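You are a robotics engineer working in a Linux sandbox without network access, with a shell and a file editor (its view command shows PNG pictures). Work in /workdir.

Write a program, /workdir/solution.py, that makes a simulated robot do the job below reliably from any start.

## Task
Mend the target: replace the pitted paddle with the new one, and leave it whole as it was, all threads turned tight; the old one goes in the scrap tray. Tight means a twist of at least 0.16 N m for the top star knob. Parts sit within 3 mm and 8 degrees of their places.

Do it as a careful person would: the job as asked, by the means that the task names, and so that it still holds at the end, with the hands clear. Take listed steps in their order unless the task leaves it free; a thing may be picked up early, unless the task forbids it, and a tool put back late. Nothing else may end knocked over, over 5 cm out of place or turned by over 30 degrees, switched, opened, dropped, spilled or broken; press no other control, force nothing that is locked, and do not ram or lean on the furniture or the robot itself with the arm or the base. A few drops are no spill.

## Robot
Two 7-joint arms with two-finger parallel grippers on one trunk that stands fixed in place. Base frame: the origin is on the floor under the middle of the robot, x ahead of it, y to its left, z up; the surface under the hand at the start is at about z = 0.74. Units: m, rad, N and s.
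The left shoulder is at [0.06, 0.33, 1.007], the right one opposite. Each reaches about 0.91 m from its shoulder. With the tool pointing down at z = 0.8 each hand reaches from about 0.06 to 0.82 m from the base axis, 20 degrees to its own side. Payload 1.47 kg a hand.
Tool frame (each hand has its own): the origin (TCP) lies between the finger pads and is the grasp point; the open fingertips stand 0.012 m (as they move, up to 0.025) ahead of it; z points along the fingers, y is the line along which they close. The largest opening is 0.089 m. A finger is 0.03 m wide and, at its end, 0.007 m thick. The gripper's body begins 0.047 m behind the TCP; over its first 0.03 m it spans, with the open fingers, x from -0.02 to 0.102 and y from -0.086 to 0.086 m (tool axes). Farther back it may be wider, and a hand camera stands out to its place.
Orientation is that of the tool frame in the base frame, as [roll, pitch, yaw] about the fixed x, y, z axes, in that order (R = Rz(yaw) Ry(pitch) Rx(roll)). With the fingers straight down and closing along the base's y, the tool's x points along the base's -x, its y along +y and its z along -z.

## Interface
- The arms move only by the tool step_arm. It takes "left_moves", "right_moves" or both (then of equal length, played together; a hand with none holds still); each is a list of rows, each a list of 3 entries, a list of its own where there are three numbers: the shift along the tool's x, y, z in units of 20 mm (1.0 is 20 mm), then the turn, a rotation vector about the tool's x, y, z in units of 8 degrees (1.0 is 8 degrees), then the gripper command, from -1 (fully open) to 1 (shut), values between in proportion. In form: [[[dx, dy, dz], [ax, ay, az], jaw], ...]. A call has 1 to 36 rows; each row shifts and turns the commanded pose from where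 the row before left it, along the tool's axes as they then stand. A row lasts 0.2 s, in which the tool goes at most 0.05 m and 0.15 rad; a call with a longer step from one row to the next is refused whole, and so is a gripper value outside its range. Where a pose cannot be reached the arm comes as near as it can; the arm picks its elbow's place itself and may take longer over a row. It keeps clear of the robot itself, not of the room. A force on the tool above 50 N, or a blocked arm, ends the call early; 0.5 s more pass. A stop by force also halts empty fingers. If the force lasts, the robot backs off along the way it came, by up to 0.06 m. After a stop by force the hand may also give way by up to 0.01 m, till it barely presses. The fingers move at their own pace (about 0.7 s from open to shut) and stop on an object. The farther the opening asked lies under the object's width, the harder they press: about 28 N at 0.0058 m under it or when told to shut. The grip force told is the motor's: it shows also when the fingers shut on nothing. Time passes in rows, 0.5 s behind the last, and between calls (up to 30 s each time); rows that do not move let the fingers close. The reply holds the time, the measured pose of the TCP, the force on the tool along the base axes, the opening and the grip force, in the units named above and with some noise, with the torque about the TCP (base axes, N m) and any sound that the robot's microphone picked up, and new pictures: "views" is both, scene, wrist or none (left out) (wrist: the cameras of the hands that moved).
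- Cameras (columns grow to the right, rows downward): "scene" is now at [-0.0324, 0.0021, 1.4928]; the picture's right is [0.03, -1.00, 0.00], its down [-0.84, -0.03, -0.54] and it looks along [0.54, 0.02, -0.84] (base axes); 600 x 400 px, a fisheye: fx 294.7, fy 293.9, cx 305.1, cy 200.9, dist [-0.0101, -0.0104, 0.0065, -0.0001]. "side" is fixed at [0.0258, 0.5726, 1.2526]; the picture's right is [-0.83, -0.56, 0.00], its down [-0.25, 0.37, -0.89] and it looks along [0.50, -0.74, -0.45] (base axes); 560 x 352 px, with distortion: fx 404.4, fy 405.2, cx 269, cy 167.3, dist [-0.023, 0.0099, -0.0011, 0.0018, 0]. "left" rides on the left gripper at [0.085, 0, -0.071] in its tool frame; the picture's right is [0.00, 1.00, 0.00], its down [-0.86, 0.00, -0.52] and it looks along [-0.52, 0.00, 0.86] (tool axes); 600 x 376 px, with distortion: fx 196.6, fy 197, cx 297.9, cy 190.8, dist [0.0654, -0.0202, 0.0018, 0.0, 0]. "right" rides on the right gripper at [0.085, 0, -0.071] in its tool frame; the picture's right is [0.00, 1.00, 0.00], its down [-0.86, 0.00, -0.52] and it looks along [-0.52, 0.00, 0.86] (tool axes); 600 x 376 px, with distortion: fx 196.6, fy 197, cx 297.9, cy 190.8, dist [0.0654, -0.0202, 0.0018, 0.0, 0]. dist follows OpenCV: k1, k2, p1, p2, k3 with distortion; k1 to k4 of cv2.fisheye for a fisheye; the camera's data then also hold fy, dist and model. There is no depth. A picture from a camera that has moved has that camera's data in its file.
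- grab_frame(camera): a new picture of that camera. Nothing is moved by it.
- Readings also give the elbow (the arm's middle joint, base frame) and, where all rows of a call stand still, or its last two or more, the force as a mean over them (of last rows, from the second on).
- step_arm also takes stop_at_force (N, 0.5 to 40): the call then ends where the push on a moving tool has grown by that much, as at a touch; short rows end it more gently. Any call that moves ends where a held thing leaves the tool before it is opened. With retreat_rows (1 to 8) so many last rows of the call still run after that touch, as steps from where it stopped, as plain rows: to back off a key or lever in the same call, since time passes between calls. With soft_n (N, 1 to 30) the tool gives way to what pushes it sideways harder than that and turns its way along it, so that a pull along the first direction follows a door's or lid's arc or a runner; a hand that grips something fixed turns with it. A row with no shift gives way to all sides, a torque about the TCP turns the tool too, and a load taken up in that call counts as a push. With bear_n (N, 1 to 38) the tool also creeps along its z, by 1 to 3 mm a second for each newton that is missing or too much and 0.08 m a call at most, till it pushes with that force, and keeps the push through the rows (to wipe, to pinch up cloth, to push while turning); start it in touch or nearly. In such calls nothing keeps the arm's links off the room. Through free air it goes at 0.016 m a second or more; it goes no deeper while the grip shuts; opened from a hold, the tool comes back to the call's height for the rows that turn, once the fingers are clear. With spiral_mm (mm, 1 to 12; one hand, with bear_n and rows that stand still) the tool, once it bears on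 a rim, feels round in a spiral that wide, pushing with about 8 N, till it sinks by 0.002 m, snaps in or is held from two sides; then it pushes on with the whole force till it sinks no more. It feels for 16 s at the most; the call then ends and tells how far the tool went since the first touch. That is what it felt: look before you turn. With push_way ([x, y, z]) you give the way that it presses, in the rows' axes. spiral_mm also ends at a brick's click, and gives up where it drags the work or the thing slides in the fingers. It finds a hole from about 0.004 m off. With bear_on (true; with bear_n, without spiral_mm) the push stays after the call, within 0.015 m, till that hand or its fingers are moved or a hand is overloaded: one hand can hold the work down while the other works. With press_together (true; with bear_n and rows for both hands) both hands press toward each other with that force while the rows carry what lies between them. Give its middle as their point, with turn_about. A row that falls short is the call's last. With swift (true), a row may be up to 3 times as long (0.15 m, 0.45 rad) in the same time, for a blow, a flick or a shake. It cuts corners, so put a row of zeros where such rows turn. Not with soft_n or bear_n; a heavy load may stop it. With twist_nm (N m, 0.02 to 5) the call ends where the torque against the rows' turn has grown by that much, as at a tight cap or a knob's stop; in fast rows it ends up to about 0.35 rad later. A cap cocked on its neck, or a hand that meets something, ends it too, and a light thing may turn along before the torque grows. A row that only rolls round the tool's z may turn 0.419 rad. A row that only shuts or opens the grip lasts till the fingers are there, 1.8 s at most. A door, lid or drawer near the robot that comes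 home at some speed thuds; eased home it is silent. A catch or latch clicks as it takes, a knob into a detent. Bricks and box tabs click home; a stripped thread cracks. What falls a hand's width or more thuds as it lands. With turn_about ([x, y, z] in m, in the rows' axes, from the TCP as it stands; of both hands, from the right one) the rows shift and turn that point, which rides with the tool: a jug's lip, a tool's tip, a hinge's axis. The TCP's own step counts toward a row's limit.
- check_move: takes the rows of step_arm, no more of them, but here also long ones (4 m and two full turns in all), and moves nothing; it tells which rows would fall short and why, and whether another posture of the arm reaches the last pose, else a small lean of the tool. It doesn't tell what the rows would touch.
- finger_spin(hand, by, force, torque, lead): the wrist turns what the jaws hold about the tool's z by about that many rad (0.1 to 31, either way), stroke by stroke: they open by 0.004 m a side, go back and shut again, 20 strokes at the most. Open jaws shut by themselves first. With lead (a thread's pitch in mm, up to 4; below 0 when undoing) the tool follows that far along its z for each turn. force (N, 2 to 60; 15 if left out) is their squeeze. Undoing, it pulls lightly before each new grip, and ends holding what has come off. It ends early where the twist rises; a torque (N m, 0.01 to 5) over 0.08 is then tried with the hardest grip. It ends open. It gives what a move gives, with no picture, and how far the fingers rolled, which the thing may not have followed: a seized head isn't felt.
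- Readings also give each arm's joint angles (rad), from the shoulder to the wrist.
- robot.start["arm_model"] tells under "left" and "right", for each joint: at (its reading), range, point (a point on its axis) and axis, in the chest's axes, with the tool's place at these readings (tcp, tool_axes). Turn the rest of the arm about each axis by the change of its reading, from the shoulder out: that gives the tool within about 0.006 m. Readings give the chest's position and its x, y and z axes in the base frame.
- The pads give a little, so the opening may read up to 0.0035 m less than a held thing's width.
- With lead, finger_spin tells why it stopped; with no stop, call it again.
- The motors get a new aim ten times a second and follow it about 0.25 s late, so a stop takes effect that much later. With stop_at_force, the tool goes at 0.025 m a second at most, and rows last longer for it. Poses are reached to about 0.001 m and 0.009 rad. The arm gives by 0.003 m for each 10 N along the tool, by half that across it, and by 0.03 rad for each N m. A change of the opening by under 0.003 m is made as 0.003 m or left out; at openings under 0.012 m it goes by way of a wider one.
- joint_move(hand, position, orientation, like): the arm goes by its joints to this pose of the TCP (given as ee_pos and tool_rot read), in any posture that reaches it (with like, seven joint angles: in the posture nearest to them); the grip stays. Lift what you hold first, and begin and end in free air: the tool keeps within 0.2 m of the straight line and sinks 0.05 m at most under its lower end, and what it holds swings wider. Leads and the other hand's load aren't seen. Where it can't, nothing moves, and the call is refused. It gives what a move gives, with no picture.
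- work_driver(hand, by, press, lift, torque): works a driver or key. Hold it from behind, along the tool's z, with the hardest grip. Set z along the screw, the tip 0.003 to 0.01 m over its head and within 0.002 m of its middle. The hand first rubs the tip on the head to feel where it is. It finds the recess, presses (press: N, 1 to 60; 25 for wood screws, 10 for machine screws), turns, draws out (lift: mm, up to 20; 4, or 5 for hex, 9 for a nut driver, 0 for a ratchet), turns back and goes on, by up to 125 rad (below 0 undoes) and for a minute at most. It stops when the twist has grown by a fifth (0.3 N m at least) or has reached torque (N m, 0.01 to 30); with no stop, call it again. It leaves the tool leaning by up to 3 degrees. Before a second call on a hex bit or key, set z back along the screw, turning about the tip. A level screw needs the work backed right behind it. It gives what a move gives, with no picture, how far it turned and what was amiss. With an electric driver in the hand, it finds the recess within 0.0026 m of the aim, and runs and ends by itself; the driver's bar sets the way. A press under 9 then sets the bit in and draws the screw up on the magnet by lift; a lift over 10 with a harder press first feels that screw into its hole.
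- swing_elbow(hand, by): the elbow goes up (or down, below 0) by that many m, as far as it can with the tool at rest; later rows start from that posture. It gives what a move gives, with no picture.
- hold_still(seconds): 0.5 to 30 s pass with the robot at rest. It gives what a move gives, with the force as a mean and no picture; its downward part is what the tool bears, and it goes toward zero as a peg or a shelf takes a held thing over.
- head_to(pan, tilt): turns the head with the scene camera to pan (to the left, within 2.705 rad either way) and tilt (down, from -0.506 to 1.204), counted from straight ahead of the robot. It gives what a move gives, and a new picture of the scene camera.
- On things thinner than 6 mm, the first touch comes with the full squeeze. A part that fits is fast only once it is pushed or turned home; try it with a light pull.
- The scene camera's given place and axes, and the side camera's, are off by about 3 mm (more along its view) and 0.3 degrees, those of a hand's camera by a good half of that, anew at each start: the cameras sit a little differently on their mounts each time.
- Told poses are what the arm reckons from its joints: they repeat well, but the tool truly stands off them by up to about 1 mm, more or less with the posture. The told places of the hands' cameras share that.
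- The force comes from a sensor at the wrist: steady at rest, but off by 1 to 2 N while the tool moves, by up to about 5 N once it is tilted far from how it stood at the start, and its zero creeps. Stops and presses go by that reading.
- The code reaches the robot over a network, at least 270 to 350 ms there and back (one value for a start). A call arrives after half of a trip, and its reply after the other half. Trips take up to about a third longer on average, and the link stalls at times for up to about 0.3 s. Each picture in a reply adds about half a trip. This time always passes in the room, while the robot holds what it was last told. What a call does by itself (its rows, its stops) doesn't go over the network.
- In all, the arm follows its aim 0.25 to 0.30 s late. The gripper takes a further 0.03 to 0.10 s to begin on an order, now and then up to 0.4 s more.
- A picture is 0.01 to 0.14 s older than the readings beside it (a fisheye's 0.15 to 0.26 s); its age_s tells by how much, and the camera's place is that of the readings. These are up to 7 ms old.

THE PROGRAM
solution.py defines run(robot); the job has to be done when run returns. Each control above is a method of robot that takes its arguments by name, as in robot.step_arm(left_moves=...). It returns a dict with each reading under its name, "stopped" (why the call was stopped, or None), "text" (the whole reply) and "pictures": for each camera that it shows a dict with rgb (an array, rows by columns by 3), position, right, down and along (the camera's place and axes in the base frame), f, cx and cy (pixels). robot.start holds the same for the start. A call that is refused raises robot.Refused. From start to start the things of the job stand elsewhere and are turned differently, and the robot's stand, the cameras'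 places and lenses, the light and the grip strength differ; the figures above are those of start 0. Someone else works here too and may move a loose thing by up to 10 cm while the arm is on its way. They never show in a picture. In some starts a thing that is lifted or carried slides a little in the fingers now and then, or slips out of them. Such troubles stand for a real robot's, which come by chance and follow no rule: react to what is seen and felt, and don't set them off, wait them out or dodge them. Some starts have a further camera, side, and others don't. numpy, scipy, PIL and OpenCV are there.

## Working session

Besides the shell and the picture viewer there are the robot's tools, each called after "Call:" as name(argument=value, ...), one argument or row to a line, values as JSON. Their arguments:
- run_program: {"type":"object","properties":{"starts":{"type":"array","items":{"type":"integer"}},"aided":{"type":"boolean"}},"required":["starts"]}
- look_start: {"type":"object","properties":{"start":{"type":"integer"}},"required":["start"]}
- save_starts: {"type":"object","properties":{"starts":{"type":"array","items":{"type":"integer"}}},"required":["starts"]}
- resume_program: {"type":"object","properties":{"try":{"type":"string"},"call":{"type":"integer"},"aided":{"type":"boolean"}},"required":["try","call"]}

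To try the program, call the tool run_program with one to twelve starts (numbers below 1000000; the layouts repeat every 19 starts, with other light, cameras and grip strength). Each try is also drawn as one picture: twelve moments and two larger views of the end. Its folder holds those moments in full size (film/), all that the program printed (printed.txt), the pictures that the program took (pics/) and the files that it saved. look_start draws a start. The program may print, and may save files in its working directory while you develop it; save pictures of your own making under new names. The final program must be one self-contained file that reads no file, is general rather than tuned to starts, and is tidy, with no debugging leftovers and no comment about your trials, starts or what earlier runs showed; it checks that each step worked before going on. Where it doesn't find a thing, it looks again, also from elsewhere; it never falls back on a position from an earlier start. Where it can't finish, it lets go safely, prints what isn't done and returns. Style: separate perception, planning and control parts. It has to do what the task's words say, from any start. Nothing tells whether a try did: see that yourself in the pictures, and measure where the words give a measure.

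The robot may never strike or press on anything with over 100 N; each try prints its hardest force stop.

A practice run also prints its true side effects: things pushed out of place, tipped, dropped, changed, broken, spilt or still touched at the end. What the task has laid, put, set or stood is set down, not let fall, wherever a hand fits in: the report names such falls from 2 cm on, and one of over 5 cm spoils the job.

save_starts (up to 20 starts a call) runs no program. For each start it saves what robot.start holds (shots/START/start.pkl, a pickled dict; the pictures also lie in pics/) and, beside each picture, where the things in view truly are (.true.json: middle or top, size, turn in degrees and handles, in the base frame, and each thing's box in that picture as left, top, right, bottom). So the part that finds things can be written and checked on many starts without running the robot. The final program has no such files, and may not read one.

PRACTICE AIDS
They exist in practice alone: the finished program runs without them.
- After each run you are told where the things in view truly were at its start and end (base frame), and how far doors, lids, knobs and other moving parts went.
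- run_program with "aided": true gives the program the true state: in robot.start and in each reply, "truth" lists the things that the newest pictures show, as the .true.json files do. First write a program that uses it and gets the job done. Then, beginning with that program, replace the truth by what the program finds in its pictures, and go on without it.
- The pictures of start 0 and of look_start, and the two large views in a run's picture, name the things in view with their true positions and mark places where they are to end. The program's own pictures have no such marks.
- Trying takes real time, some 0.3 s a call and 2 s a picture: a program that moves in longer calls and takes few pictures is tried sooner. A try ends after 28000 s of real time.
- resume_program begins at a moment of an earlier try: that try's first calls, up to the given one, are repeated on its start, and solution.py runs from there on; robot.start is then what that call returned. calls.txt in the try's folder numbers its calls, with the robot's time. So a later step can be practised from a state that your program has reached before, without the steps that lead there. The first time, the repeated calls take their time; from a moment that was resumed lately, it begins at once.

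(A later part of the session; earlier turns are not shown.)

```bash
cd /workdir; cat src/45_scene.py src/50_planning.py
```

```text
# ============================================================================
# Perception: what is believed about the scene
# ============================================================================

FURNITURE = ("stand", "block", "tray")
BELIEVED = 0.55


class Scene:
    """Where the things are, which parts are on the post, and where the table is bare."""

    def __init__(self):
        self.things, self.stack = {}, list(AS_FOUND)
        self.mount = np.eye(4)
        self.plan, self.bare = None, None

    def pose(self, name):
        return self.things[name].pose

    def besides(self, *names):
        return [body for name, body in self.things.items() if name not in names]

    def seat(self, name):
        return self.pose("stand") @ SEATS[name]

    def post(self, height):
        """The point on the post's axis at a height over the table."""
        return carry(self.pose("stand"), (0, 0, height))

    def riders(self, stand):
        """The parts on the post, as they would be with the stand at that pose."""
        if "stand" not in self.things:
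            return {part: Body(KINDS[part].shape, stand @ SEATS[part]) for part in self.stack}
        moved = stand @ inv(self.pose("stand"))
        return {part: Body(KINDS[part].shape, moved @ self.pose(part)) for part in self.stack}

    def put(self, name, pose):
        """Records a thing's pose; what is on the post goes with the stand."""
        if name == "stand":
            self.things.update(self.riders(pose))
        elif name not in FURNITURE:
            if KINDS[name].reversible and tilt(pose) > 90:
                pose = pose @ turn(X, 180)
            local = carry(inv(self.pose("stand")), pose[:3, 3])
            self.stack = [part for part in self.stack if part != name]
            if np.hypot(*local[:2]) < 0.005 and 0.04 < local[2] < POST_TOP + KNOB_HALF and tilt(pose) < 15:
                self.stack.append(name)
        self.things[name] = Body(KINDS[name].shape, pose)

    def around(self, name, pose):
        """The other things, as they would stand if this one were at that pose."""
        if name != "stand":
            return self.besides(name)
        return self.besides(name, *self.stack) + list(self.riders(pose).values())

    def refine(self, name, pose, views, reach=1.0):
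        """A pose fitted to the views from a first guess, and how well it agrees with them."""
        if name in FURNITURE:
            spread = (4 * reach, 4 * reach, 0.2, 0.05, 0.05, 4 * reach)
        elif np.linalg.norm(pose[:2, 3] - self.post(0)[:2]) < 0.005:
            pose = level(*self.post(pose[2, 3] - TABLE), heading(pose))
            spread = (0.7, 0.7, 2 * reach, 2, 2, 5 * reach)
        else:
            spread = np.array([3, 3, 2, 3, 3, 5]) * reach
        spans = (8, 6, 4, 3, 2, 1.5, 1.5) if reach > 1 else (4, 3, 2, 1.5, 1.5)
        results = []
        for phase in (0, 20, 40) if name == "knob" else (0,):
            guess = Guess(KINDS[name].shape, pose @ turn(Z, phase), spread)
            fit(views, [guess], self.around(name, pose), spans)
            results.append((guess.pose, self.support(name, guess.pose, views)))
        return max(results, key=lambda result: result[1])

    def support(self, name, pose, views):
        """From 0 to 1, how well the views bear out a thing at a pose, by its outline and its colour."""
        kind, others = KINDS[name], self.around(name, pose)
        body = Body(kind.shape, pose)
        return agreement(views, body, others)[0] * ramp(colour_match(views, body, kind.mark, others), 0.1, 0.45)

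    def confirm(self, name, views):
        """Whether the views show a thing near where it is believed to be; if so, its pose is brought up to date."""
        for reach in (1.0, 2.5):
            pose, share = self.refine(name, self.pose(name), views, reach)
            if share > BELIEVED + 0.05 * (reach > 1):
                self.put(name, pose)
                return True
        return False

    def has_left(self, name, view):
        """Whether a view shows clearly that a thing is no longer where it was."""
        _, length = agreement([view], self.things[name], self.besides(name))
        return length > 60 and self.refine(name, self.pose(name), [view])[1] < 0.45

    def candidates(self, name, views, area=WORK_AREA):
        """Poses at which the views' colours suggest the thing to be."""
        kind, riders = KINDS[name], self.stack if name == "stand" else []
        marks = [Body(kind.mark, np.eye(4))]
        marks += [Body(KINDS[part].mark, SEATS[part]) for part in riders if KINDS[part].mark.tints[0] in HUES]
        known = self.besides(name, "block", "tray", *riders)
        return Plan(views, known, area).search(marks, kind.rests, kind.period, 6)

    def choose(self, name, poses, views):
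        """Takes the pose that fits the views best, if it fits well."""
        pose, share = max((self.refine(name, pose, views, 2.5) for pose in poses),
                          key=lambda result: result[1], default=(None, 0.0))
        if share <= BELIEVED:
            return False
        if name == "stand":
            pose = max((pose, pose @ turn(Z, 180)), key=lambda stand: self.riders_seen(stand, views))
        elif name in FURNITURE:
            other = pose @ turn(Z, 90 if name == "tray" else 180)
            pose, _ = max((pose, share), self.refine(name, other, views, 2.5), key=lambda result: result[1])
        self.put(name, pose)
        return True

    def update_block(self, place, views):
        """Brings the peg block up to date, unless it is known to stand well away from a place."""
        if "block" in self.things and (self.things["block"].distance(place[None])[0] > 0.05 or self.confirm("block", views)):
            return
        self.choose("block", self.candidates("block", views), views)

    def riders_seen(self, stand, views):
        """How well the views bear out the paddles on a stand at that pose; this tells its front from its back."""
        riders = self.riders(stand)
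        guesses = [Guess(body.shape, body.pose, (1, 1, 1, 1, 2, 3)) for name, body in riders.items() if is_paddle(name)]
        fit(views, guesses, spans=(3, 2))
        return sum(agreement(views, guess, [g for g in guesses if g is not guess])[0] for guess in guesses)

    def calibrate(self, views):
        """Fits the stand and its parts together with the camera's place on the hand, from views all round them."""
        stand = Guess(KINDS["stand"].shape, self.pose("stand"), (5, 5, 0.3, 0.05, 0.05, 3))
        parts = {name: Guess(KINDS[name].shape, self.pose(name), (4, 4, 1, 1, 2, 4)) for name in self.stack}
        mount = Guess(None, self.mount, (1.5, 1.5, 2, 0.2, 0.2, 0.2))
        fit(views, [stand, *parts.values()], self.besides("stand", *parts), (8, 6, 4, 3, 2, 1.5, 1.5), mount)
        if agreement(views, stand, parts.values())[0] < 0.8:
            return False
        self.mount = mount.pose
        self.put("stand", stand.pose)
        for name, part in parts.items():
            self.put(name, part.pose)
        return True

    def grip_on(self, name, view, tool, grip):
        """A held part's pose in the tool's frame, fitted from how it lay there before; None if it isn't seen there."""
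        results = []
        for pitch, sunk in ((0, 0), (0, 0.004), (10, 0), (-10, 0), (20, 0.003), (-20, 0.003)):
            start = tool @ shift(*grip[:3, 3] + sunk * Z) @ turn(Y, pitch) @ shift(*-grip[:3, 3]) @ grip
            for phase in (0, 20, 40) if name == "knob" else (0,):
                guess = Guess(KINDS[name].shape, start @ turn(Z, phase), (2, 0.6, 3, 0.5, 3, 3), tool)
                fit([view], [guess], self.besides(name), (5, 4, 3, 2, 1.5, 1.5))
                share = agreement([view], guess, self.besides(name))[0]
                results.append((share - 0.003 * abs(pitch) - 10 * sunk, inv(tool) @ guess.pose))
            share, best = max(results, key=lambda result: result[0])
            if share > 0.75:
                break
        return best if share > 0.45 else None

    def map_table(self, views):
        self.plan = Plan(views, self.besides("block", "tray"))
        self.bare = self.plan.layers("table", [TABLE])[TABLE] > 0.45

    def mark_clutter(self, view, held):
        """Strikes from the bare table what one more view shows to be covered."""
        pixels = view.project(self.plan.at(TABLE))
        covered = view.clear_of(self.besides("block", "tray") + [held]) * (1 - view.likeness("table"))
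        self.bare &= ~ndimage.binary_opening(sample(covered, pixels) > 0.7, iterations=2)


# ============================================================================
# Planning: grasps, and places to put things
# ============================================================================

SHOULDER = np.array([0.06, -0.33])
REACH = 0.70
TRAVEL = TABLE + POST_TOP + 0.073
ROOM, LOW_CARRY, FIRM_DEPTH = 0.024, 0.055, 0.01


def pointing_down(place, yaw):
    return level(*place, yaw) @ DOWN


def bearing(place):
    """The compass direction of a place from the right shoulder."""
    return np.degrees(np.arctan2(*(np.asarray(place)[:2] - SHOULDER)[::-1]))


def tool_yaw(tool):
    return heading(tool @ turn(Z, 90)) - 90


def wrist_yaw(tool):
    """The tool's yaw, counted so that it lies within the turn that the right wrist can make at that place."""
    middle = bearing(tool[:3, 3]) - 175
    return middle + wrap(tool_yaw(tool) - middle)


def within_reach(place):
    """The nearest place that the right hand reaches with ease."""
    out = np.asarray(place[:2]) - SHOULDER
    return np.r_[SHOULDER + unit(out) * np.clip(np.linalg.norm(out), 0.22, REACH - 0.04), place[2]]


def clearance(tool, opening, obstacles, table=True):
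    """The least distance of the hand from the obstacles and the table."""
    points = carry(tool, hand_skin(round(opening, 3)))
    return min([body.distance(points).min() for body in obstacles] + [points[:, 2].min() - TABLE] * table)


def clutter_under(scene, tool, opening):
    """How much of the hand would come low over things that have no model, from 0 to 1."""
    points = carry(tool, hand_skin(round(opening, 3)))
    points = points[points[:, 2] < TABLE + 0.11]
    unknown = ~scene.bare[scene.plan.cells(points)]
    for body in scene.things.values():
        unknown &= body.distance(points * (1, 1, 0) + (0, 0, TABLE + 0.005)) > 0.015
    weights = np.where(points[:, 2] < TABLE + 0.022, 10.0, 1.0)
    return unknown @ weights / max(weights.sum(), 1.0)


class Grasp:
    """The tool's pose in a part's frame, the part's width there, the opening to come with, and the pads' overlap."""

    def __init__(self, local, girth, opening, depth, cost):
        self.local, self.girth, self.opening, self.depth, self.cost = local, girth, opening, depth, cost

    def likeness(self, other):
        """From 0 to 1, how nearly the fingers come down in the same places."""
        distance, angle = gap(self.local, other.local)
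        return np.exp(-(distance + abs(self.opening - other.opening) / 2) / 0.004 - min(angle, 180 - angle) / 15)


def grasp_family(frame, half, girth, turns, offsets):
    """Grasps from the top of a frame in the part: at several turns, offsets along the pads, depths and openings."""
    depths = ((half + 0.003, 0), (0.011, 1.5), (0.0078, 4), (0.005, 6))
    for (yaw, cost), offset, (depth, shallow), (spare, tight) in itertools.product(
            turns, offsets, depths, ((0.018, 0), (0.009, 1.5))):
        local = frame @ turn(Z, yaw) @ shift(offset, 0, half - depth + tip_reach(girth)) @ DOWN
        yield Grasp(local, girth, girth + spare, depth, cost + 300 * abs(offset) + shallow + tight)


def grasps_for(name, pose, on_post):
    kind = KINDS[name]
    offsets = (0.0,) if on_post or name == "knob" else (0.0, -0.004, 0.004, -0.008, 0.008)
    if not is_paddle(name):
        return grasp_family(np.eye(4), kind.half, kind.girth, [(yaw, 0) for yaw in range(0, 360, 15)], offsets)
    if tilt(pose) < 45:
        askew = (0,) if on_post else (0, -10, 10, -20, 20)
        turns = [(side + yaw, cost + 0.08 * abs(yaw)) for side, cost in ((180, 0), (0, 2)) for yaw in askew]
        return grasp_family(np.eye(4), kind.half, kind.girth, turns, offsets)
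    frame = turn(X, -90 if pose[2, 1] > 0 else 90)
    return grasp_family(frame, HUB_RADIUS, 2 * HUB_HALF, [(180, 0), (0, 1)], offsets)


def grip_frame(scene, name):
    """A part's pose as grasps take it: on the post it is upright on the axis, and a round part stands level."""
    pose = scene.pose(name)
    if name in scene.stack:
        return level(*scene.post(pose[2, 3] - TABLE), heading(pose))
    if not is_paddle(name) and tilt(pose) < 20:
        return level(*pose[:3, 3], heading(pose))
    return pose


def choose_grasp(scene, name, yaw, clutter, failed):
    """The best grasp that the hand has room for, unlike those that failed, or None; yaw is the hand's turn so far."""
    pose, obstacles = grip_frame(scene, name), scene.besides(name)
    grasps = list(grasps_for(name, pose, name in scene.stack))
    for grasp in grasps:
        grasp.cost += abs(wrist_yaw(pose @ grasp.local) - yaw) / 400 + sum(6 * grasp.likeness(other) for other in failed)
    best, least = None, np.inf
    for grasp in sorted(grasps, key=lambda g: g.cost):
        if grasp.cost >= least:
            break
        tool = pose @ grasp.local
        room = clearance(tool, grasp.opening, obstacles)
        cost = grasp.cost + 1500 * max(0.0035 - room, 0) + 20 * clutter_under(scene, tool, grasp.opening)
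        if clutter:
            cost += 1500 * max(0.002 - clearance(tool, grasp.opening, [clutter], table=False), 0)
        if room > 0.0008 and cost < least:
            best, least = grasp, cost
    return best


def footprint(scene, bodies):
    """The cells of the table that lie under the bodies."""
    covered = np.zeros(scene.bare.shape, np.uint8)
    for body in bodies:
        cells = np.column_stack(scene.plan.cells(carry(body.pose, body.shape.corners))[::-1])
        cv2.fillConvexPoly(covered, cv2.convexHull(cells.astype(np.int32)), 1)
    return covered > 0


def elbow_room(scene, name):
    """For each cell of the table, the distance to the nearest thing other than the named one."""
    return ndimage.distance_transform_edt(scene.bare & ~footprint(scene, scene.besides(name))) * scene.plan.cell


def extent(name):
    """Points along a part that need room round them."""
    return [(x, 0, 0) for x in ((0, DISC_AT / 2, DISC_AT + 0.01) if is_paddle(name) else (0,))]


def resting(name, grip):
    """Of the ways in which a held part can lie on the table, the one that keeps the hand most upright."""
    kind = KINDS[name]
    rests = kind.rests[:2] if is_paddle(name) else kind.rests[:1]
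    flips = (0, 180) if kind.reversible else (0,)
    return max((rest @ turn(X, flip) for rest in rests for flip in flips), key=lambda pose: tilt(pose @ inv(grip)))


def choose_spot(scene, name, grip, opening, yaw):
    """A free place near the stand to set a held part down: the part's pose there, or None."""
    room, rest = elbow_room(scene, name), resting(name, grip)
    places = scene.plan.grid[::4, ::4].reshape(-1, 2)
    out = np.linalg.norm(places - SHOULDER, axis=1)
    places = places[(room[scene.plan.cells(places)] > ROOM) & (out > 0.24) & (out < REACH - 0.03)]
    options = []
    for turned in range(0, 360, 30):
        pose = turn(Z, turned) @ rest
        free = np.min([room[scene.plan.cells(places + spot[:2])] for spot in carry(pose, extent(name))], 0)
        from_post = places - scene.post(0)[:2]
        cost = (np.linalg.norm(from_post, axis=1) + 0.7 * np.maximum(from_post[:, 0], 0) - 6 * np.minimum(free, 0.05)
                + abs(wrist_yaw(shift(*scene.post(0)) @ pose @ inv(grip)) - yaw) / 3000)
        options += [(cost[i], shift(*places[i]) @ pose) for i in np.flatnonzero(free > ROOM)]
    for _, pose in sorted(options, key=lambda option: option[0]):
        tool = pose @ inv(grip)
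        if (clearance(tool, opening, scene.besides(name), table=False) > 0.015
                and clutter_under(scene, tool, opening) < 0.15):
            return pose
    return None


def short_carry(scene, name, tool, opening):
    """The shortest shift, made low over the table, that gives a gripped part room all round; or None."""
    room, points = elbow_room(scene, name), carry(scene.pose(name), extent(name))
    for step in sorted(np.mgrid[-0.2:0.2:0.01, -0.2:0.2:0.01, 0:1].reshape(3, -1).T, key=np.linalg.norm):
        if room[scene.plan.cells(points + step)].min() > ROOM + 0.01 and all(
                clearance(shift(*share * step + LOW_CARRY * Z) @ tool, opening, scene.besides(name)) > 0.005
                for share in np.linspace(0, 1, 6)):
            return shift(*step)
    return None


def spot_is_free(scene, name, pose):
    return elbow_room(scene, name)[scene.plan.cells(carry(pose, extent(name)))].min() > ROOM - 0.006


def spot_in_tray(scene, name, grip):
    """A pose in the middle of the tray, turned so that the hand need not reach far."""
    middle = scene.things["tray"].place
    pose = level(*middle[:2], TRAY_FLOOR, bearing(middle)) @ resting(name, grip)
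    return shift(*-pose[:2, :3] @ KINDS[name].shape.middle) @ pose
```

```bash
cd /workdir; cat src/60_control.py; sed -n 1,270p src/70_job.py
```

```text
# ============================================================================
# Control: one arm
# ============================================================================

class Setback(Exception):
    """A step went wrong in a way that another attempt may mend."""


class Arm:
    """Moves one hand. The aim is the pose last commanded, from which the next rows start."""

    STRIDE, SWING, ROLL = 0.045, 8.2, 23.5
    UNITS = np.array([0.02] * 3 + [8.0] * 3)
    GRAIN = np.array([0.0001] * 3 + [0.01] * 3)

    def __init__(self, robot, side):
        self.robot, self.side = robot, side
        self.read(robot.start)
        self.aim, self.opening = self.pose, OPEN
        self.lens = inv(self.pose) @ camera_pose(robot.start["pictures"][side])

    def read(self, reply):
        self.pose = shift(*reply[self.side + "_ee_pos"])
        self.pose[:3, :3] = Rotation.from_euler("xyz", reply[self.side + "_tool_rot"]).as_matrix()
        self.width = reply[self.side + "_grip_width"]
        self.force = np.array(reply[self.side + "_contact_force"])
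        self.torque = reply[self.side + "_ft_torque"][2]
        self.wrist = np.degrees(reply[self.side + "_joint angles"][6])
        self.stopped = reply.get("stopped") or ""

    @property
    def place(self):
        return self.pose[:3, 3]

    @property
    def body(self):
        return Body(hand_shape(round(self.width, 3)), self.pose)

    @property
    def yaw(self):
        """The right tool's yaw, counted through the turn that its wrist has made."""
        rough = bearing(self.place) - 175 - self.wrist
        return rough + wrap(tool_yaw(self.aim) - rough)

    def follow(self, poses, openings=None, **options):
        """Goes through the poses, one row each; tells whether the arm stopped short.

        The robot takes a row to the nearest grain, so what is left over is carried into the next row."""
        openings = openings or [self.opening] * len(poses)
        for first in range(0, len(poses), 36):
            start, end, rows = self.aim, self.aim, []
            for pose, opening in zip(poses[first:first + 36], openings[first:]):
                step = np.round(untwist(inv(end) @ pose) / self.GRAIN) * self.GRAIN
                end = end @ twist(step)
                rows.append((step / self.UNITS).reshape(2, 3).tolist() + [float(np.clip(1 - 2 * opening / OPEN, -1, 1))])
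            self.read(self.robot.step_arm(**{self.side + "_moves": rows}, **options))
            self.aim, self.opening = end, opening
            if "row's line" in self.stopped:
                way = self.aim[:3, 3] - start[:3, 3]
                self.aim = blend(start, self.aim, (self.place - start[:3, 3]) @ way / max(way @ way, 1e-12))
            elif self.stopped or "spiral_mm" in options:
                self.aim = self.pose
            elif "bear_n" in options:
                self.aim = shift(z=self.place[2] - self.aim[2, 3] - 0.0003 * options["bear_n"]) @ self.aim
            if "left the tool" in self.stopped:
                raise Setback("the part slipped out of the fingers")
            if self.stopped:
                return True
        return False

    def line(self, start, end, stride=STRIDE):
        distance, angle = gap(start, end)
        count = max(int(np.ceil(max(distance / stride, angle / self.SWING))), 1)
        return [blend(start, end, (i + 1) / count) for i in range(count)]

    def run(self, poses, openings=None):
        if self.follow(poses, openings) or gap(self.pose, poses[-1])[0] > 0.006 or gap(self.pose, poses[-1])[1] > 3:
            self.aim = self.pose
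            raise Setback(f"the {self.side} arm did not get where it was sent")

    def move(self, target, stride=STRIDE):
        self.run(self.line(self.aim, target, stride))

    def travel(self, target, opening=None):
        """Rises above everything, then crosses to the target, turning the way that the wrist allows."""
        start = shift(z=max(TRAVEL - self.aim[2, 3], 0)) @ self.aim
        poses = self.line(self.aim, start) + [start] if gap(start, self.aim)[0] > 0.003 else []
        rising = len(poses)
        first, last = self.yaw, wrist_yaw(target)
        leans = spun(start, -first), spun(target, -last)
        distance, angle = gap(*leans)
        count = max(int(np.ceil(max(distance / self.STRIDE, (angle + abs(last - first)) / self.SWING))), 1)
        for share in np.arange(1, count + 1) / count:
            poses.append(spun(blend(*leans, share), first + share * (last - first)))
        self.run(poses, [self.opening] * rising + [self.opening if opening is None else opening] * count)

    def feel(self, target, force, stride=0.005):
        """Goes slowly toward the target; tells whether it met something on the way."""
        return self.follow(self.line(self.aim, target, stride), stop_at_force=force)

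    def trimmed(self, target):
        """A target moved sideways by as much as the hand now falls short of its aim."""
        return shift(*self.aim[:2, 3] - self.place[:2]) @ target

    def grip(self, opening):
        self.follow([self.aim], [opening])

    def holds(self, girth):
        return girth - 0.005 < self.width < girth + 0.004

    @property
    def pinches(self):
        """Whether the shut fingers have a paddle's disc between them."""
        return PLATE_HALF < self.width < 4 * PLATE_HALF

    def seek_hole(self, force):
        """Bears down, feels round for the way on, and pushes as far as it goes."""
        self.follow([self.aim] * 5, bear_n=force, spiral_mm=4, push_way=(self.aim[:3, :3].T @ -Z).tolist())

    @staticmethod
    def arc(start, degrees, step, lead=0.0):
        """Poses that turn on the spot about the vertical, sinking by lead in each clockwise turn."""
        angles = np.linspace(0, degrees, max(int(np.ceil(abs(degrees) / step)), 1) + 1)[1:]
        return [shift(z=lead * angle / 360) @ spun(start, angle) for angle in angles]

    def reposture(self, target, like):
        """Goes by the joints, in the posture nearest to the given one."""
        orientation = Rotation.from_matrix(target[:3, :3]).as_euler("xyz")
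        self.read(self.robot.joint_move(hand=self.side, position=target[:3, 3].tolist(),
                                        orientation=orientation.tolist(), like=like))
        self.aim = target if gap(self.pose, target)[0] < 0.003 else self.pose

    def picture(self):
        """A picture from the hand's camera, whose place also tells where the hand has come to rest."""
        picture = self.robot.grab_frame(camera=self.side)["pictures"][self.side]
        self.pose = camera_pose(picture) @ inv(self.lens)
        return picture


# ============================================================================
# The job
# ============================================================================

SURVEY_HEIGHT = 1.10
SURVEY_POSES = (0.32, -0.36, -15), (0.33, 0.0, 0), (0.54, -0.06, 180), (0.55, -0.42, 180)
RIGHT_REST = pointing_down((0.32, -0.36, SURVEY_HEIGHT), -15)
RIGHT_POSTURE = [1.1, -0.6, -0.4, 2.0, -0.3, 1.7, -2.4]
LEFT_POSTURE = [0.8, -0.3, -0.2, 1.8, 0.0, 1.6, -2.5]
LEFT_REST = pointing_down((0.38, 0.48, 1.12), 0)
MEETING = level(0.45, -0.03, 1.02, 90)
DISC_UPRIGHT = MEETING @ shift(DISC_AT + 0.017) @ turn(Y, -90)
DISC_FLAT = DISC_UPRIGHT @ turn(Z, 90)
STROKE, BRISK, GENTLE, TIGHT = 280.0, 12.0, 6.0, 0.255
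GIVE = 0.00012
ATTEMPTS = 8


class Job:
    def __init__(self, robot):
        self.robot = robot
        self.right, self.left = Arm(robot, "right"), Arm(robot, "left")
        self.scene = Scene()
        self.held, self.grip, self.grasp, self.passed = None, None, None, None
        self.mislaid, self.failed_grasps = set(), []
        self.knob_tight, self.leeway = True, np.zeros(3)

    def steps(self):
        return [("find the target and the new paddle", self.prepare),
                ("unscrew the knob", lambda: self.take_off("knob")),
                ("take off the yellow paddle", lambda: self.take_off("yellow paddle")),
                ("take off the sleeve", lambda: self.take_off("upper sleeve")),
                ("put the pitted paddle in the scrap tray", lambda: self.scrap("pitted paddle")),
                ("put on the new paddle", lambda: self.put_on("new paddle")),
                ("put back the sleeve", lambda: self.put_on("upper sleeve")),
                ("put back the yellow paddle", lambda: self.put_on("yellow paddle")),
                ("screw the knob on tight", self.screw_on),
                ("check the target", self.inspect)]

    def do(self):
        """Works through the steps; returns those that are not done."""
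        steps = self.steps()
        while steps and self.attempt(*steps[0]):
            steps.pop(0)
        self.mislaid.clear()
        self.attempt("let go and draw back", self.withdraw)
        return [title for title, _ in steps]

    def attempt(self, title, step):
        for _ in range(ATTEMPTS):
            try:
                self.recover()
                for name in KINDS:
                    if name in self.mislaid:
                        self.locate(name)
                step()
                return True
            except (Setback, self.robot.Refused) as trouble:
                print(f"Trying to {title}: {trouble}")
        return False

    def recover(self):
        """Gives up a part that has left the hand or is caught, and brings the hand up with care."""
        right = self.right
        if self.passed:
            self.empty_left()
        self.send_left_home()
        if self.held:
            self.scene.put(self.held, right.pose @ self.grip)
            if not right.holds(self.grasp.girth) or self.held == "knob" and "knob" in self.scene.stack:
                self.abandon()
        if right.place[2] < TRAVEL - 0.01:
            if self.grasp and not self.held:
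                right.grip(self.grasp.opening)
            for force in (6, 9):
                if not right.feel(shift(z=TRAVEL - right.aim[2, 3]) @ right.aim, force):
                    return
            if self.held:
                self.abandon()
            raise Setback("the hand is caught")

    def abandon(self):
        self.mislaid.add(self.held)
        self.let_go()

    def withdraw(self):
        if self.held:
            self.park()
        self.right.travel(RIGHT_REST)

    # ---- Looking ----

    def view(self):
        view = View(self.right.picture(), self.scene.mount, self.right.body)
        if self.held:
            self.scene.put(self.held, self.right.pose @ self.grip)
        return view

    def view_from(self, place, yaw):
        self.right.travel(pointing_down(within_reach(place), yaw))
        return self.view()

    def survey(self, ahead=0.0):
        """Views of the whole table, from its near side and from its far side."""
        return [self.view_from((x + ahead, y, SURVEY_HEIGHT), yaw) for x, y, yaw in SURVEY_POSES]

    def circle_stand(self):
        place = (*self.scene.post(0)[:2], TRAVEL)
        yaws = [bearing(place) - turned for turned in (25, 125, 225)]
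        return [self.view_from(place, yaw) for yaw in sorted(yaws, key=lambda yaw: abs(yaw - self.right.yaw))]

    def look_near(self, name, middle, turned, also=()):
        """Searches round a place with two views from either side of it."""
        yaw = bearing(middle) - 20 - turned
        views = [self.view_from(carry(level(*middle[:2], TRAVEL, yaw), (0, side, 0)), yaw) for side in (-0.07, 0.07)]
        area = [(value - 0.2, value + 0.2) for value in middle[:2]]
        return self.scene.choose(name, [*also, *self.scene.candidates(name, views, area)], views)

    def locate(self, name):
        """Finds a thing anew: on the post or round its last place, and then all over the table."""
        scene = self.scene
        on_post = []
        if name in SEATS and name in scene.things:
            on_post = [level(*scene.seat(name)[:2, 3], height, heading(scene.pose(name)))
                       for height in (scene.seat(name)[2, 3], scene.post(POST_TOP + 0.01)[2])]
        for turned, ahead in ((0, 0.0), (120, 0.06)):
            if name in scene.things and self.look_near(name, scene.things[name].middle, turned, on_post):
                break
            middles = [carry(pose, KINDS[name].shape.middle) for pose in scene.candidates(name, self.survey(ahead))]
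            if any(self.look_near(name, middle, turned) for middle in middles[:3]):
                break
        else:
            raise Setback(f"the {name} is not to be found")
        self.mislaid.discard(name)

    def watch(self):
        """A view in which the stand must still be in its place."""
        view = self.view()
        if self.scene.has_left("stand", view):
            self.mislaid.add("stand")
            raise Setback("the stand is not where it was")
        return view

    def confirm(self, name, views):
        if not self.scene.confirm(name, views):
            self.mislaid.add(name)
            raise Setback(f"the {name} is not where it was")

    def check_grip(self, view):
        """Measures how the held part lies in the fingers."""
        if not self.right.holds(self.grasp.girth):
            raise Setback(f"the {self.held} is not in the fingers")
        grip = self.scene.grip_on(self.held, view, self.right.pose, self.grip)
        if grip is not None:
            self.grip = grip

    def prepare(self):
        scene = self.scene
        self.left.reposture(LEFT_REST, LEFT_POSTURE)
        self.right.reposture(RIGHT_REST, RIGHT_POSTURE)
        for ahead in (0.0, 0.06, 0.12):
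            views = self.survey(ahead)
            if scene.choose("stand", scene.candidates("stand", views), views) and scene.calibrate(self.circle_stand()):
                break
        else:
            raise Setback("the target is not to be found")
        for view in views:
            view.pose = view.told @ scene.mount
        for name in ("tray", "new paddle", "block"):
            scene.choose(name, scene.candidates(name, views), views)
        scene.map_table(views)
        for name in ("tray", "new paddle"):
            if name not in scene.things:
                self.locate(name)

    # ---- Handling parts ----

    def planned_grasp(self, name, clutter=None):
        self.grasp = choose_grasp(self.scene, name, self.right.yaw, clutter, self.failed_grasps)
        if self.grasp is None:
            self.mislaid.add(name)
            raise Setback(f"there is no room to grip the {name}")
        return grip_frame(self.scene, name) @ self.grasp.local

    def go_above(self, tool, opening=None):
        target = shift(z=max(TRAVEL - tool[2, 3], 0)) @ tool
        if opening not in (None, self.right.opening) or not np.allclose(target, self.right.aim, atol=1e-4):
            self.right.travel(target, opening)

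    def close_on(self, name):
        """Looks at a part from above and from close by, and shuts the fingers on it."""
        scene = self.scene
        self.go_above(self.planned_grasp(name), self.grasp.opening)
        views, clutter = [self.watch()], None
        if name in scene.stack:
            self.confirm("stand", views)
        self.confirm(name, views)
        if name not in scene.stack:
            self.hover(self.planned_grasp(name), 0.06)
            views.append(self.view())
            scene.update_block(scene.things[name].place, views)
            self.confirm(name, views)
            clutter = Clutter(views, scene.besides(), scene.things[name].place)
        tool = self.planned_grasp(name, clutter)
        self.failed_grasps.append(self.grasp)
        self.hover(tool, 0.03 if name in scene.stack else 0.04)
        if not self.reach_for(tool):
            self.mislaid.add(name)
            raise Setback(f"the fingers did not get hold of the {name}")
        self.held, self.grip, self.failed_grasps = name, inv(self.grasp.local), []

    def reach_for(self, tool):
        """Feels the last of the way to a grasp and shuts the fingers; tells whether they have the part."""
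        right = self.right
        if right.feel(right.trimmed(tool), 4) and np.linalg.norm(right.place - tool[:3, 3]) > 0.002:
            return False
        right.grip(0.0)
        return right.holds(self.grasp.girth)

    def hover(self, tool, distance):
        """Brings the open hand to a distance short of a grasp."""
        right, target = self.right, tool @ shift(z=-distance)
        if abs(wrist_yaw(target) - right.yaw) > 25 or np.linalg.norm((target - right.aim)[:2, 3]) > 0.03:
            self.go_above(target, self.grasp.opening)
        if abs(right.opening - self.grasp.opening) > 0.002:
            right.grip(self.grasp.opening)
        right.move(target, 0.03)

    def lift(self):
        """Draws the held part straight up, slowly till it is clear of what was round it."""
        right, name = self.right, self.held
        on_post = name in self.scene.stack
        rise = self.scene.post(POST_TOP + 0.004 + KINDS[name].half)[2] - (right.aim @ self.grip)[2, 3] if on_post else 0.02
        clear = shift(z=max(rise, 0.004)) @ right.aim
        for force in (5, 9):
            if not right.feel(clear, force):
                break
        else:
            self.abandon()
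            raise Setback(f"the {name} is caught")
        self.go_above(right.aim)
        self.scene.put(name, right.pose @ self.grip)
        if not right.holds(self.grasp.girth):
            raise Setback(f"the {name} did not come along")

    def grip_deeper(self):
        """Takes a part that the fingertips only just hold to a place close by with more room, and grips it anew."""
        right, name = self.right, self.held
        step = short_carry(self.scene, name, right.aim, self.grasp.opening)
        if step is not None and not right.feel(shift(z=LOW_CARRY) @ right.aim, 5):
            self.lower(level(*(step @ right.aim @ self.grip)[:2, 3], 0, heading(right.aim @ self.grip)) @ resting(name, self.grip))
            self.close_on(name)

    def pick(self, name):
        if self.held != name:
            self.close_on(name)
            if self.grasp.depth < FIRM_DEPTH and name not in self.scene.stack:
                self.grip_deeper()
            if name == "knob" and name in self.scene.stack:
                self.unscrew()
            self.lift()

    def let_go(self):
        name, self.held = self.held, None
        self.scene.put(name, self.right.pose @ self.grip)
        self.right.grip(self.grasp.opening)

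    def leave(self, name, pose):
```

```bash
cd /workdir; sed -n 271,560p src/70_job.py; cat dev/shim.py
```

```text
        """Opens the hand, draws it out along the fingers, and makes sure that the part has stayed at that pose."""
        right = self.right
        self.let_go()
        self.scene.put(name, pose)
        right.move(right.aim @ shift(z=-0.05), 0.02)
        if name in self.scene.stack:
            self.go_above(right.aim)
        self.confirm(name, [self.view()])
        self.go_above(right.aim)

    def set_down(self, pose):
        self.go_above(pose @ inv(self.grip))
        self.lower(pose)

    def lower(self, pose):
        right, name, tool = self.right, self.held, pose @ inv(self.grip)
        right.move(shift(z=LOW_CARRY) @ tool, 0.035)
        if not right.feel(shift(z=0.008) @ tool, 3):
            right.feel(shift(z=-0.012) @ tool, 2, 0.002)
        if not right.stopped or right.place[2] > tool[2, 3] + 0.007:
            self.scene.bare[self.scene.plan.cells(carry(pose, extent(name)))] = False
            raise Setback(f"the {name} did not come down on a clear surface")
        self.leave(name, pose)

    def park(self):
        scene, name = self.scene, self.held
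        for _ in range(4):
            pose = choose_spot(scene, name, self.grip, self.grasp.opening, self.right.yaw)
            if pose is None:
                break
            self.go_above(pose @ inv(self.grip))
            view = self.watch()
            self.check_grip(view)
            scene.mark_clutter(view, scene.things[name])
            if spot_is_free(scene, name, pose):
                return self.set_down(pose)
        scene.map_table(self.survey())
        raise Setback(f"there is no free place for the {name}")

    def take_off(self, name):
        if name in self.scene.stack or self.held == name:
            self.pick(name)
            self.park()

    def in_tray(self, name):
        corners = carry(inv(self.scene.pose("tray")) @ self.scene.pose(name), KINDS[name].shape.corners)
        return np.all(np.abs(corners[:, :2]) < TRAY_HALF) and corners[:, 2].min() < TRAY_FLOOR + 0.008

    def scrap(self, name):
        scene = self.scene
        if self.held == name or not self.in_tray(name):
            self.pick(name)
            self.go_above(spot_in_tray(scene, name, self.grip) @ inv(self.grip))
            view = self.watch()
            self.check_grip(view)
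            self.confirm("tray", [view])
            self.set_down(spot_in_tray(scene, name, self.grip))
            self.confirm("tray", [self.view()])
        if not self.in_tray(name):
            raise Setback(f"the {name} does not lie in the tray")

    def pass_to_left(self):
        """Gives a paddle that was picked up flat to the left hand, which takes its disc and rolls it upright."""
        right, left, name = self.right, self.left, self.held
        flat = max((MEETING @ turn(X, roll) for roll in (-90, 90)), key=lambda pose: tilt(pose @ inv(self.grip)))
        right.travel(flat @ inv(self.grip))
        self.check_grip(self.view())
        right.move(flat @ inv(self.grip))
        left.opening = 0.03
        left.move(DISC_FLAT @ shift(z=-0.07))
        if left.feel(DISC_FLAT, 4):
            raise Setback(f"the left hand met something on its way to the {name}")
        left.grip(0.0)
        if not left.pinches:
            raise Setback(f"the left hand missed the {name}")
        self.let_go()
        self.passed = name
        right.move(right.aim @ shift(z=-0.065))
        left.move(DISC_UPRIGHT)
        self.scene.put(name, MEETING)

    def take_from_left(self):
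        right, left, scene, name = self.right, self.left, self.scene, self.passed
        self.grasp = min(grasps_for(name, MEETING, True), key=lambda grasp: grasp.cost)
        for _ in range(3):
            right.travel(scene.pose(name) @ self.grasp.local @ shift(z=-0.06), self.grasp.opening)
            view = self.view()
            view.hands.append(left.body)
            if not scene.confirm(name, [view]):
                continue
            if self.reach_for(scene.pose(name) @ self.grasp.local):
                self.held, self.grip, self.passed = name, inv(self.grasp.local), None
                return self.send_left_home()
            right.grip(self.grasp.opening)
        raise Setback(f"the {name} cannot be taken from the left hand")

    def empty_left(self):
        """The left hand lowers what it holds onto a free place, and lets go."""
        left, name = self.left, self.passed
        self.right.move(shift(z=SURVEY_HEIGHT - self.right.aim[2, 3]) @ self.right.aim)
        self.right.travel(RIGHT_REST)
        spot = choose_spot(self.scene, name, inv(self.grasp.local), 0.03, 0)
        if left.pinches and spot is not None:
            above = pointing_down((*carry(spot, (DISC_AT / 2, 0, 0))[:2], MEETING[2, 3]), heading(spot) % 180 - 90)
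            left.move(above)
            left.feel(shift(z=TABLE + DISC_AT - above[2, 3]) @ above, 3)
            left.grip(0.03)
            left.move(above, 0.015)
            self.scene.put(name, spot)
        self.passed = None
        self.mislaid.add(name)

    def send_left_home(self):
        left = self.left
        if left.opening < OPEN and gap(left.aim, LEFT_REST)[0] > 0.01:
            left.grip(0.03)
            left.move(left.aim @ shift(z=-0.08))
            left.reposture(LEFT_REST, LEFT_POSTURE)

    # ---- Work at the post ----

    def bring_over_post(self, name):
        """Fetches a part and holds it over the post, upright; returns the pose in which it will sit."""
        scene = self.scene
        self.pick(name)
        if is_paddle(name) and abs(self.grip[2, 2]) < 0.5:
            self.pass_to_left()
            self.take_from_left()
        for looked in (False, True):
            seat = scene.seat(name)
            if not is_paddle(name):
                seat = spun(seat, bearing(seat[:3, 3]) - 15 - tool_yaw(seat @ inv(self.grip)))
            if not looked:
                self.go_above(seat @ inv(self.grip))
                view = self.watch()
                self.check_grip(view)
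                self.confirm("stand", [view])
        return seat

    def slide_on(self, seat, slack):
        """Lowers the held part onto the post as far as its seat, or as far as the post lets the palm come."""
        right, top = self.right, self.scene.post(POST_TOP)[2]
        seated = seat @ inv(self.grip)
        entry = top + KINDS[self.held].half - seat[2, 3]
        short = top - PALM + 0.003 + 0.021 * np.sin(np.radians(tilt(seated))) - seated[2, 3]
        right.move(shift(z=entry + 0.014) @ seated, 0.015)
        right.feel(right.trimmed(shift(z=entry + 0.004) @ seated), 3)
        for force in (4, 7, 10, None):
            right.feel(shift(z=seated[2, 3] + max(short, -0.005) - right.aim[2, 3]) @ right.aim, 3)
            if right.place[2] < seated[2, 3] + max(short, 0) + slack:
                return
            if force:
                right.seek_hole(force)
        raise Setback(f"the {self.held} does not go down the post")

    def put_on(self, name):
        if self.held == name or name not in self.scene.stack:
            seat = self.bring_over_post(name)
            self.slide_on(seat, 0.003)
            self.watch()
            self.leave(name, seat)
        if name not in self.scene.stack:
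            raise Setback(f"the {name} is not on the post")
        if is_paddle(name):
            self.true_up(name)

    def askew(self, name):
        return abs(wrap(heading(self.scene.pose(name)) - heading(self.scene.seat(name))))

    def true_up(self, name):
        """Swings a paddle on the post back into line, by closing the fingers on its disc where it belongs."""
        right, scene = self.right, self.scene
        if self.askew(name) < 3:
            return
        swing = np.clip(wrap(heading(scene.seat(name)) - heading(scene.pose(name))), -20, 20)
        line = level(*scene.seat(name)[:3, 3], heading(scene.pose(name)) + swing)
        tool = line @ shift(DISC_AT, 0, tip_reach(0.0)) @ turn(Z, 180) @ DOWN
        self.go_above(tool, 0.07)
        if not right.feel(tool, 3):
            right.grip(0.013)
            right.grip(0.005)
            right.grip(0.02)
            scene.put(name, line)
        self.go_above(line @ turn(Z, 180) @ shift(z=0.03) @ DOWN)
        self.confirm(name, [self.view()])
        if self.askew(name) >= 3:
            raise Setback(f"the {name} is not in line yet")

    def regrip_knob(self, yaw):
        """Lets go of the knob, turns the hand to a yaw, and grips again on the post's axis."""
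        right, axis = self.right, self.ease_axis()
        start = pointing_down((*axis[:2], right.aim[2, 3]), right.yaw)
        poses = [right.aim] + right.line(right.aim, start) + right.arc(start, yaw - right.yaw, right.ROLL)
        poses += poses[-1:] * 2
        right.run(poses, [self.grasp.girth + 0.012] * (len(poses) - 1) + [0.0])
        if not right.holds(self.grasp.girth):
            raise Setback("the knob is not between the fingers")
        self.ease_axis()

    def ease_axis(self):
        """The axis about which to turn the knob; it gives way to the sideways push that the hand feels."""
        self.leeway = np.clip(self.leeway + GIVE * self.right.force * (1, 1, 0), -0.003, 0.003)
        return self.scene.post(0) + self.leeway

    def comes_off(self):
        """Tries the gripped knob with a light pull."""
        right, before, height = self.right, self.right.aim, self.right.place[2]
        for _ in range(1 + (right.force[2] > 1.5)):
            right.feel(shift(z=0.007) @ before, 3, 0.0015)
            if right.place[2] > height + 0.003:
                return True
        right.move(before)
        return False

    def unscrew(self):
        """Turns the knob stroke by stroke, till a light pull lifts it."""
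        right = self.right
        last, turned = bearing(right.place) - 15, 0.0
        self.knob_tight = False
        while turned < 2 * THREAD_TURNS * 360:
            stroke = max(last - right.yaw, 0)
            seized = right.follow(right.arc(right.aim, stroke, BRISK, THREAD_PITCH),
                                  twist_nm=0.2 if turned > 90 else 0.5)
            turned += stroke
            if self.comes_off():
                return
            if seized:
                break
            self.regrip_knob(last - STROKE)
        raise Setback("the knob does not come off")

    def screw_on(self):
        right, scene, name = self.right, self.scene, "knob"
        seat = self.bring_over_post(name)
        start = shift(z=scene.post(POST_TOP - THREAD_LEAD_IN + KNOB_HALF)[2] - seat[2, 3]) @ seat
        self.slide_on(start, 0.002)
        turned, hitches, full = 0.0, 0, THREAD_TURNS * 360
        while turned < 1.5 * full and hitches < 3 and not self.knob_tight:
            yaw, step = right.yaw, BRISK if 0 < turned < full - 180 - STROKE else GENTLE
            stopped = right.follow(right.arc(right.aim, -STROKE, step)[:36], bear_n=3, twist_nm=0.1)
            turned, hitches = turned + yaw - right.yaw, hitches + stopped
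            self.regrip_knob(bearing(right.place) - 15)
            self.knob_tight = stopped and turned > 0.75 * full and self.tighten()
        if not self.knob_tight:
            raise Setback("the knob does not run down its thread")
        self.let_go()
        scene.put(name, scene.seat(name))
        self.go_above(right.aim)

    def tighten(self):
        """Turns the gripped knob on in small steps, till the twist is well over what counts as tight."""
        right = self.right
        right.follow([right.aim] * 8, [self.grasp.girth + 0.012] * 8)
        unloaded = right.torque
        right.grip(0.0)
        for step in range(20):
            right.follow(right.arc(right.aim, -2.0, 2.0) * 4)
            if right.torque - unloaded > TIGHT:
                return True
            if step > 5 and right.torque - unloaded < 0.05:
                break
        return False

    def inspect(self):
        scene = self.scene
        if not scene.calibrate(self.circle_stand()):
            self.mislaid.add("stand")
            raise Setback("the stand is not where it was")
        for name in ("new paddle", "yellow paddle"):
            self.true_up(name)
        for name in AS_MENDED:
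            if (name not in scene.stack or abs(scene.pose(name)[2, 3] - scene.seat(name)[2, 3]) > 0.003
                    or is_paddle(name) and self.askew(name) > 8):
                raise Setback(f"the {name} is not in its place")


def run(robot):
    undone = Job(robot).do()
    if undone:
        print("Not done: " + "; ".join(undone))


# ---------------- dev shim (never in the final file) ----------------
import pickle as _pk, traceback as _tb, time as _tm, sys as _sys, builtins as _bi
np.set_printoptions(precision=4, suppress=True, linewidth=220)
_LOG = open('trace.txt', 'w', buffering=1); _STATE = {'t': 0.0, 'truth': {}}
def _say(*a): _bi.print('%6.1f' % _STATE['t'], *a, file=_LOG)
def print(*a):
    _say('PRINT', *a); _STATE['n'] = _STATE.get('n', 0) + 1; _STATE['n'] < 3 and _bi.print('%.0f' % _STATE['t'], *a)
_RESUME = None
class _Rec:
    def __init__(s, r):
        s._r = r; s.start = r.start; s.Refused = r.Refused; s._f = open('rec.pkl', 'wb'); _pk.dump(('start', {}, r.start), s._f); s._n = 0
        s._old = []
        if _RESUME:
            f = open('/workdir/runs/%s/rec.pkl' % _RESUME[0], 'rb'); s._old = [_pk.load(f) for _ in range(_RESUME[1] + 1)]
            s.start = s._old[0][2]; s._f = open('rec.pkl', 'wb'); _pk.dump(s._old[0], s._f)
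    def __getattr__(s, name):
        def call(**kw):
            s._n += 1
            try:
                if s._n < len(s._old):
                    assert s._old[s._n][0] == name, (s._n, name); rep = s._old[s._n][2]
                    if isinstance(rep, str): raise s.Refused(rep)
                else: rep = getattr(s._r, name)(**kw)
            except s.Refused as e:
                _pk.dump((name, kw, str(e)), s._f); _say('REFUSED', name, e); raise
            _pk.dump((name, kw, rep), s._f); s._f.flush()
            _STATE['t'] = rep.get('time_s', _STATE['t'])
            if name == 'grab_frame':
                _STATE['truth'] = [t for t in rep.get('truth', []) if 'centre' in t and 'yaw' in t]
            else:
                h = 'left' if 'left_moves' in kw or kw.get('hand') == 'left' else 'right'
                who = [f.name for f in _tb.extract_stack()[:-1] if f.name not in ('call', 'follow', 'run', 'attempt', 'do', '<lambda>', '<module>', 'run_path', '_run_code', '_run_module_code', '_run_module_as_main', 'wrapped', '_main')][-3:]
                opts = {k: v for k, v in kw.items() if not k.endswith('moves') and k not in ('push_way', 'position', 'orientation', 'like', 'hand')}
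                extra = ' / '.join(l for l in rep['text'].split('\n') if not l.startswith(('left_', 'right_', 'chest', 'head', 'truth', 'time', 'left j', 'right j')))
                _say('#%d' % s._n, '.'.join(who), h[0], len(kw.get(h + '_moves', [])), opts or '', np.array(rep[h + '_ee_pos']), 'F', rep[h + '_contact_force'], 'Tz', rep[h + '_ft_torque'][2], 'w', rep[h + '_grip_width'], extra[:130].replace('stopped in row', 'STOP').replace('the force on the tool changed by as much as was asked; the commanded pose now lies on', 'force'))
            return rep
        return call
_NAMES = {'stand': 'target stand', 'block': 'wooden peg block', 'tray': 'scrap tray', 'knob': 'top star knob', 'upper sleeve': 'brass sleeve', 'lower sleeve': 'brass sleeve'}
def _err(name, pose):
    c = carry(pose, (0.0405, 0, 0) if is_paddle(name) else (0, 0, {'stand': 0.086, 'block': 0.025, 'tray': 0.015}.get(name, 0)))
    T = [t for t in _STATE['truth'] if t['name'] == _NAMES.get(name, name)]
    if not T: return 'at %s yaw %.1f tilt %.1f' % (pose[:3, 3], heading(pose), tilt(pose))
    t = min(T, key=lambda t: np.linalg.norm(c - t['centre']))
    return 'at %s err %s yaw %.1f/%.0f tilt %.1f/%.0f' % (pose[:3, 3].round(3), ((c - t['centre']) * 1000).round(1), heading(pose), t['yaw'], tilt(pose), t['tilt'])
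def _hook(cls, meth, after):
    f = getattr(cls, meth)
    def wrapped(*a, **k):
        r = f(*a, **k); after(r, *a); return r
    setattr(cls, meth, wrapped)
_hook(Scene, 'refine', lambda r, s, name, pose, views, *x: _say('   refine', name, len(views), '%.2f' % r[1], _err(name, r[0])))
_hook(Scene, 'calibrate', lambda r, s, v: _say('   calibrate', r, untwist(s.mount) * [1e3, 1e3, 1e3, 1, 1, 1], *['\n          %s %s' % (n, _err(n, s.pose(n))) for n in ['stand'] + s.stack]))
_hook(Scene, 'grip_on', lambda r, s, name, view, tool, grip: _say('   grip_on', name, 'NONE' if r is None else 'change %s share %.2f %s' % (np.r_[(r - grip)[:3, 3] * 1000, untwist(r @ inv(grip))[3:]].round(1), agreement([view], Body(KINDS[name].shape, tool @ r), s.besides(name))[0], _err(name, tool @ r))))
_hook(Job, 'planned_grasp', lambda r, s, name, cl=None: _say('   grasp', name, 'clutter %.4f' % clearance(r, s.grasp.opening, [cl], False) if cl else '', 'cost %.1f open %.3f' % (s.grasp.cost, s.grasp.opening), s.grasp.local[:3, 3], 'yaw %.0f' % wrist_yaw(r), 'room %.4f' % clearance(r, s.grasp.opening, s.scene.besides(name))))
_hook(Arm, 'follow', lambda r, s, *a: _say('      off', (untwist(inv(s.aim) @ s.pose)[3:]).round(1), ((s.place - s.aim[:3, 3]) * 1000).round(1)))
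_hook(Job, 'attempt', lambda r, s, title, step: _say('=====', title, r))
_CASES = open('cases.pkl', 'wb')
def _case(cls, meth):
    f = getattr(cls, meth)
    def wrapped(s, *a):
        state = ({n: b.pose for n, b in s.things.items()}, list(s.stack), s.mount)
        enc = lambda x: ('view', x.n, x.pose) if isinstance(x, View) else [enc(y) for y in x] if isinstance(x, list) else x
        r = f(s, *a); _pk.dump((meth, [enc(x) for x in a], state, r), _CASES); _CASES.flush(); return r
    setattr(cls, meth, wrapped)
_case(Scene, 'refine'); _case(Scene, 'grip_on')
_hook(Job, 'view', lambda r, s: setattr(r, 'n', s.robot._n))
_main = run
def run(robot):
    t0 = _tm.process_time()
    try: _main(_Rec(robot))
    except Exception: _say('CRASH', _tb.format_exc()); _bi.print('CRASH')
    _say('END cpu %.0f' % (_tm.process_time() - t0))
```

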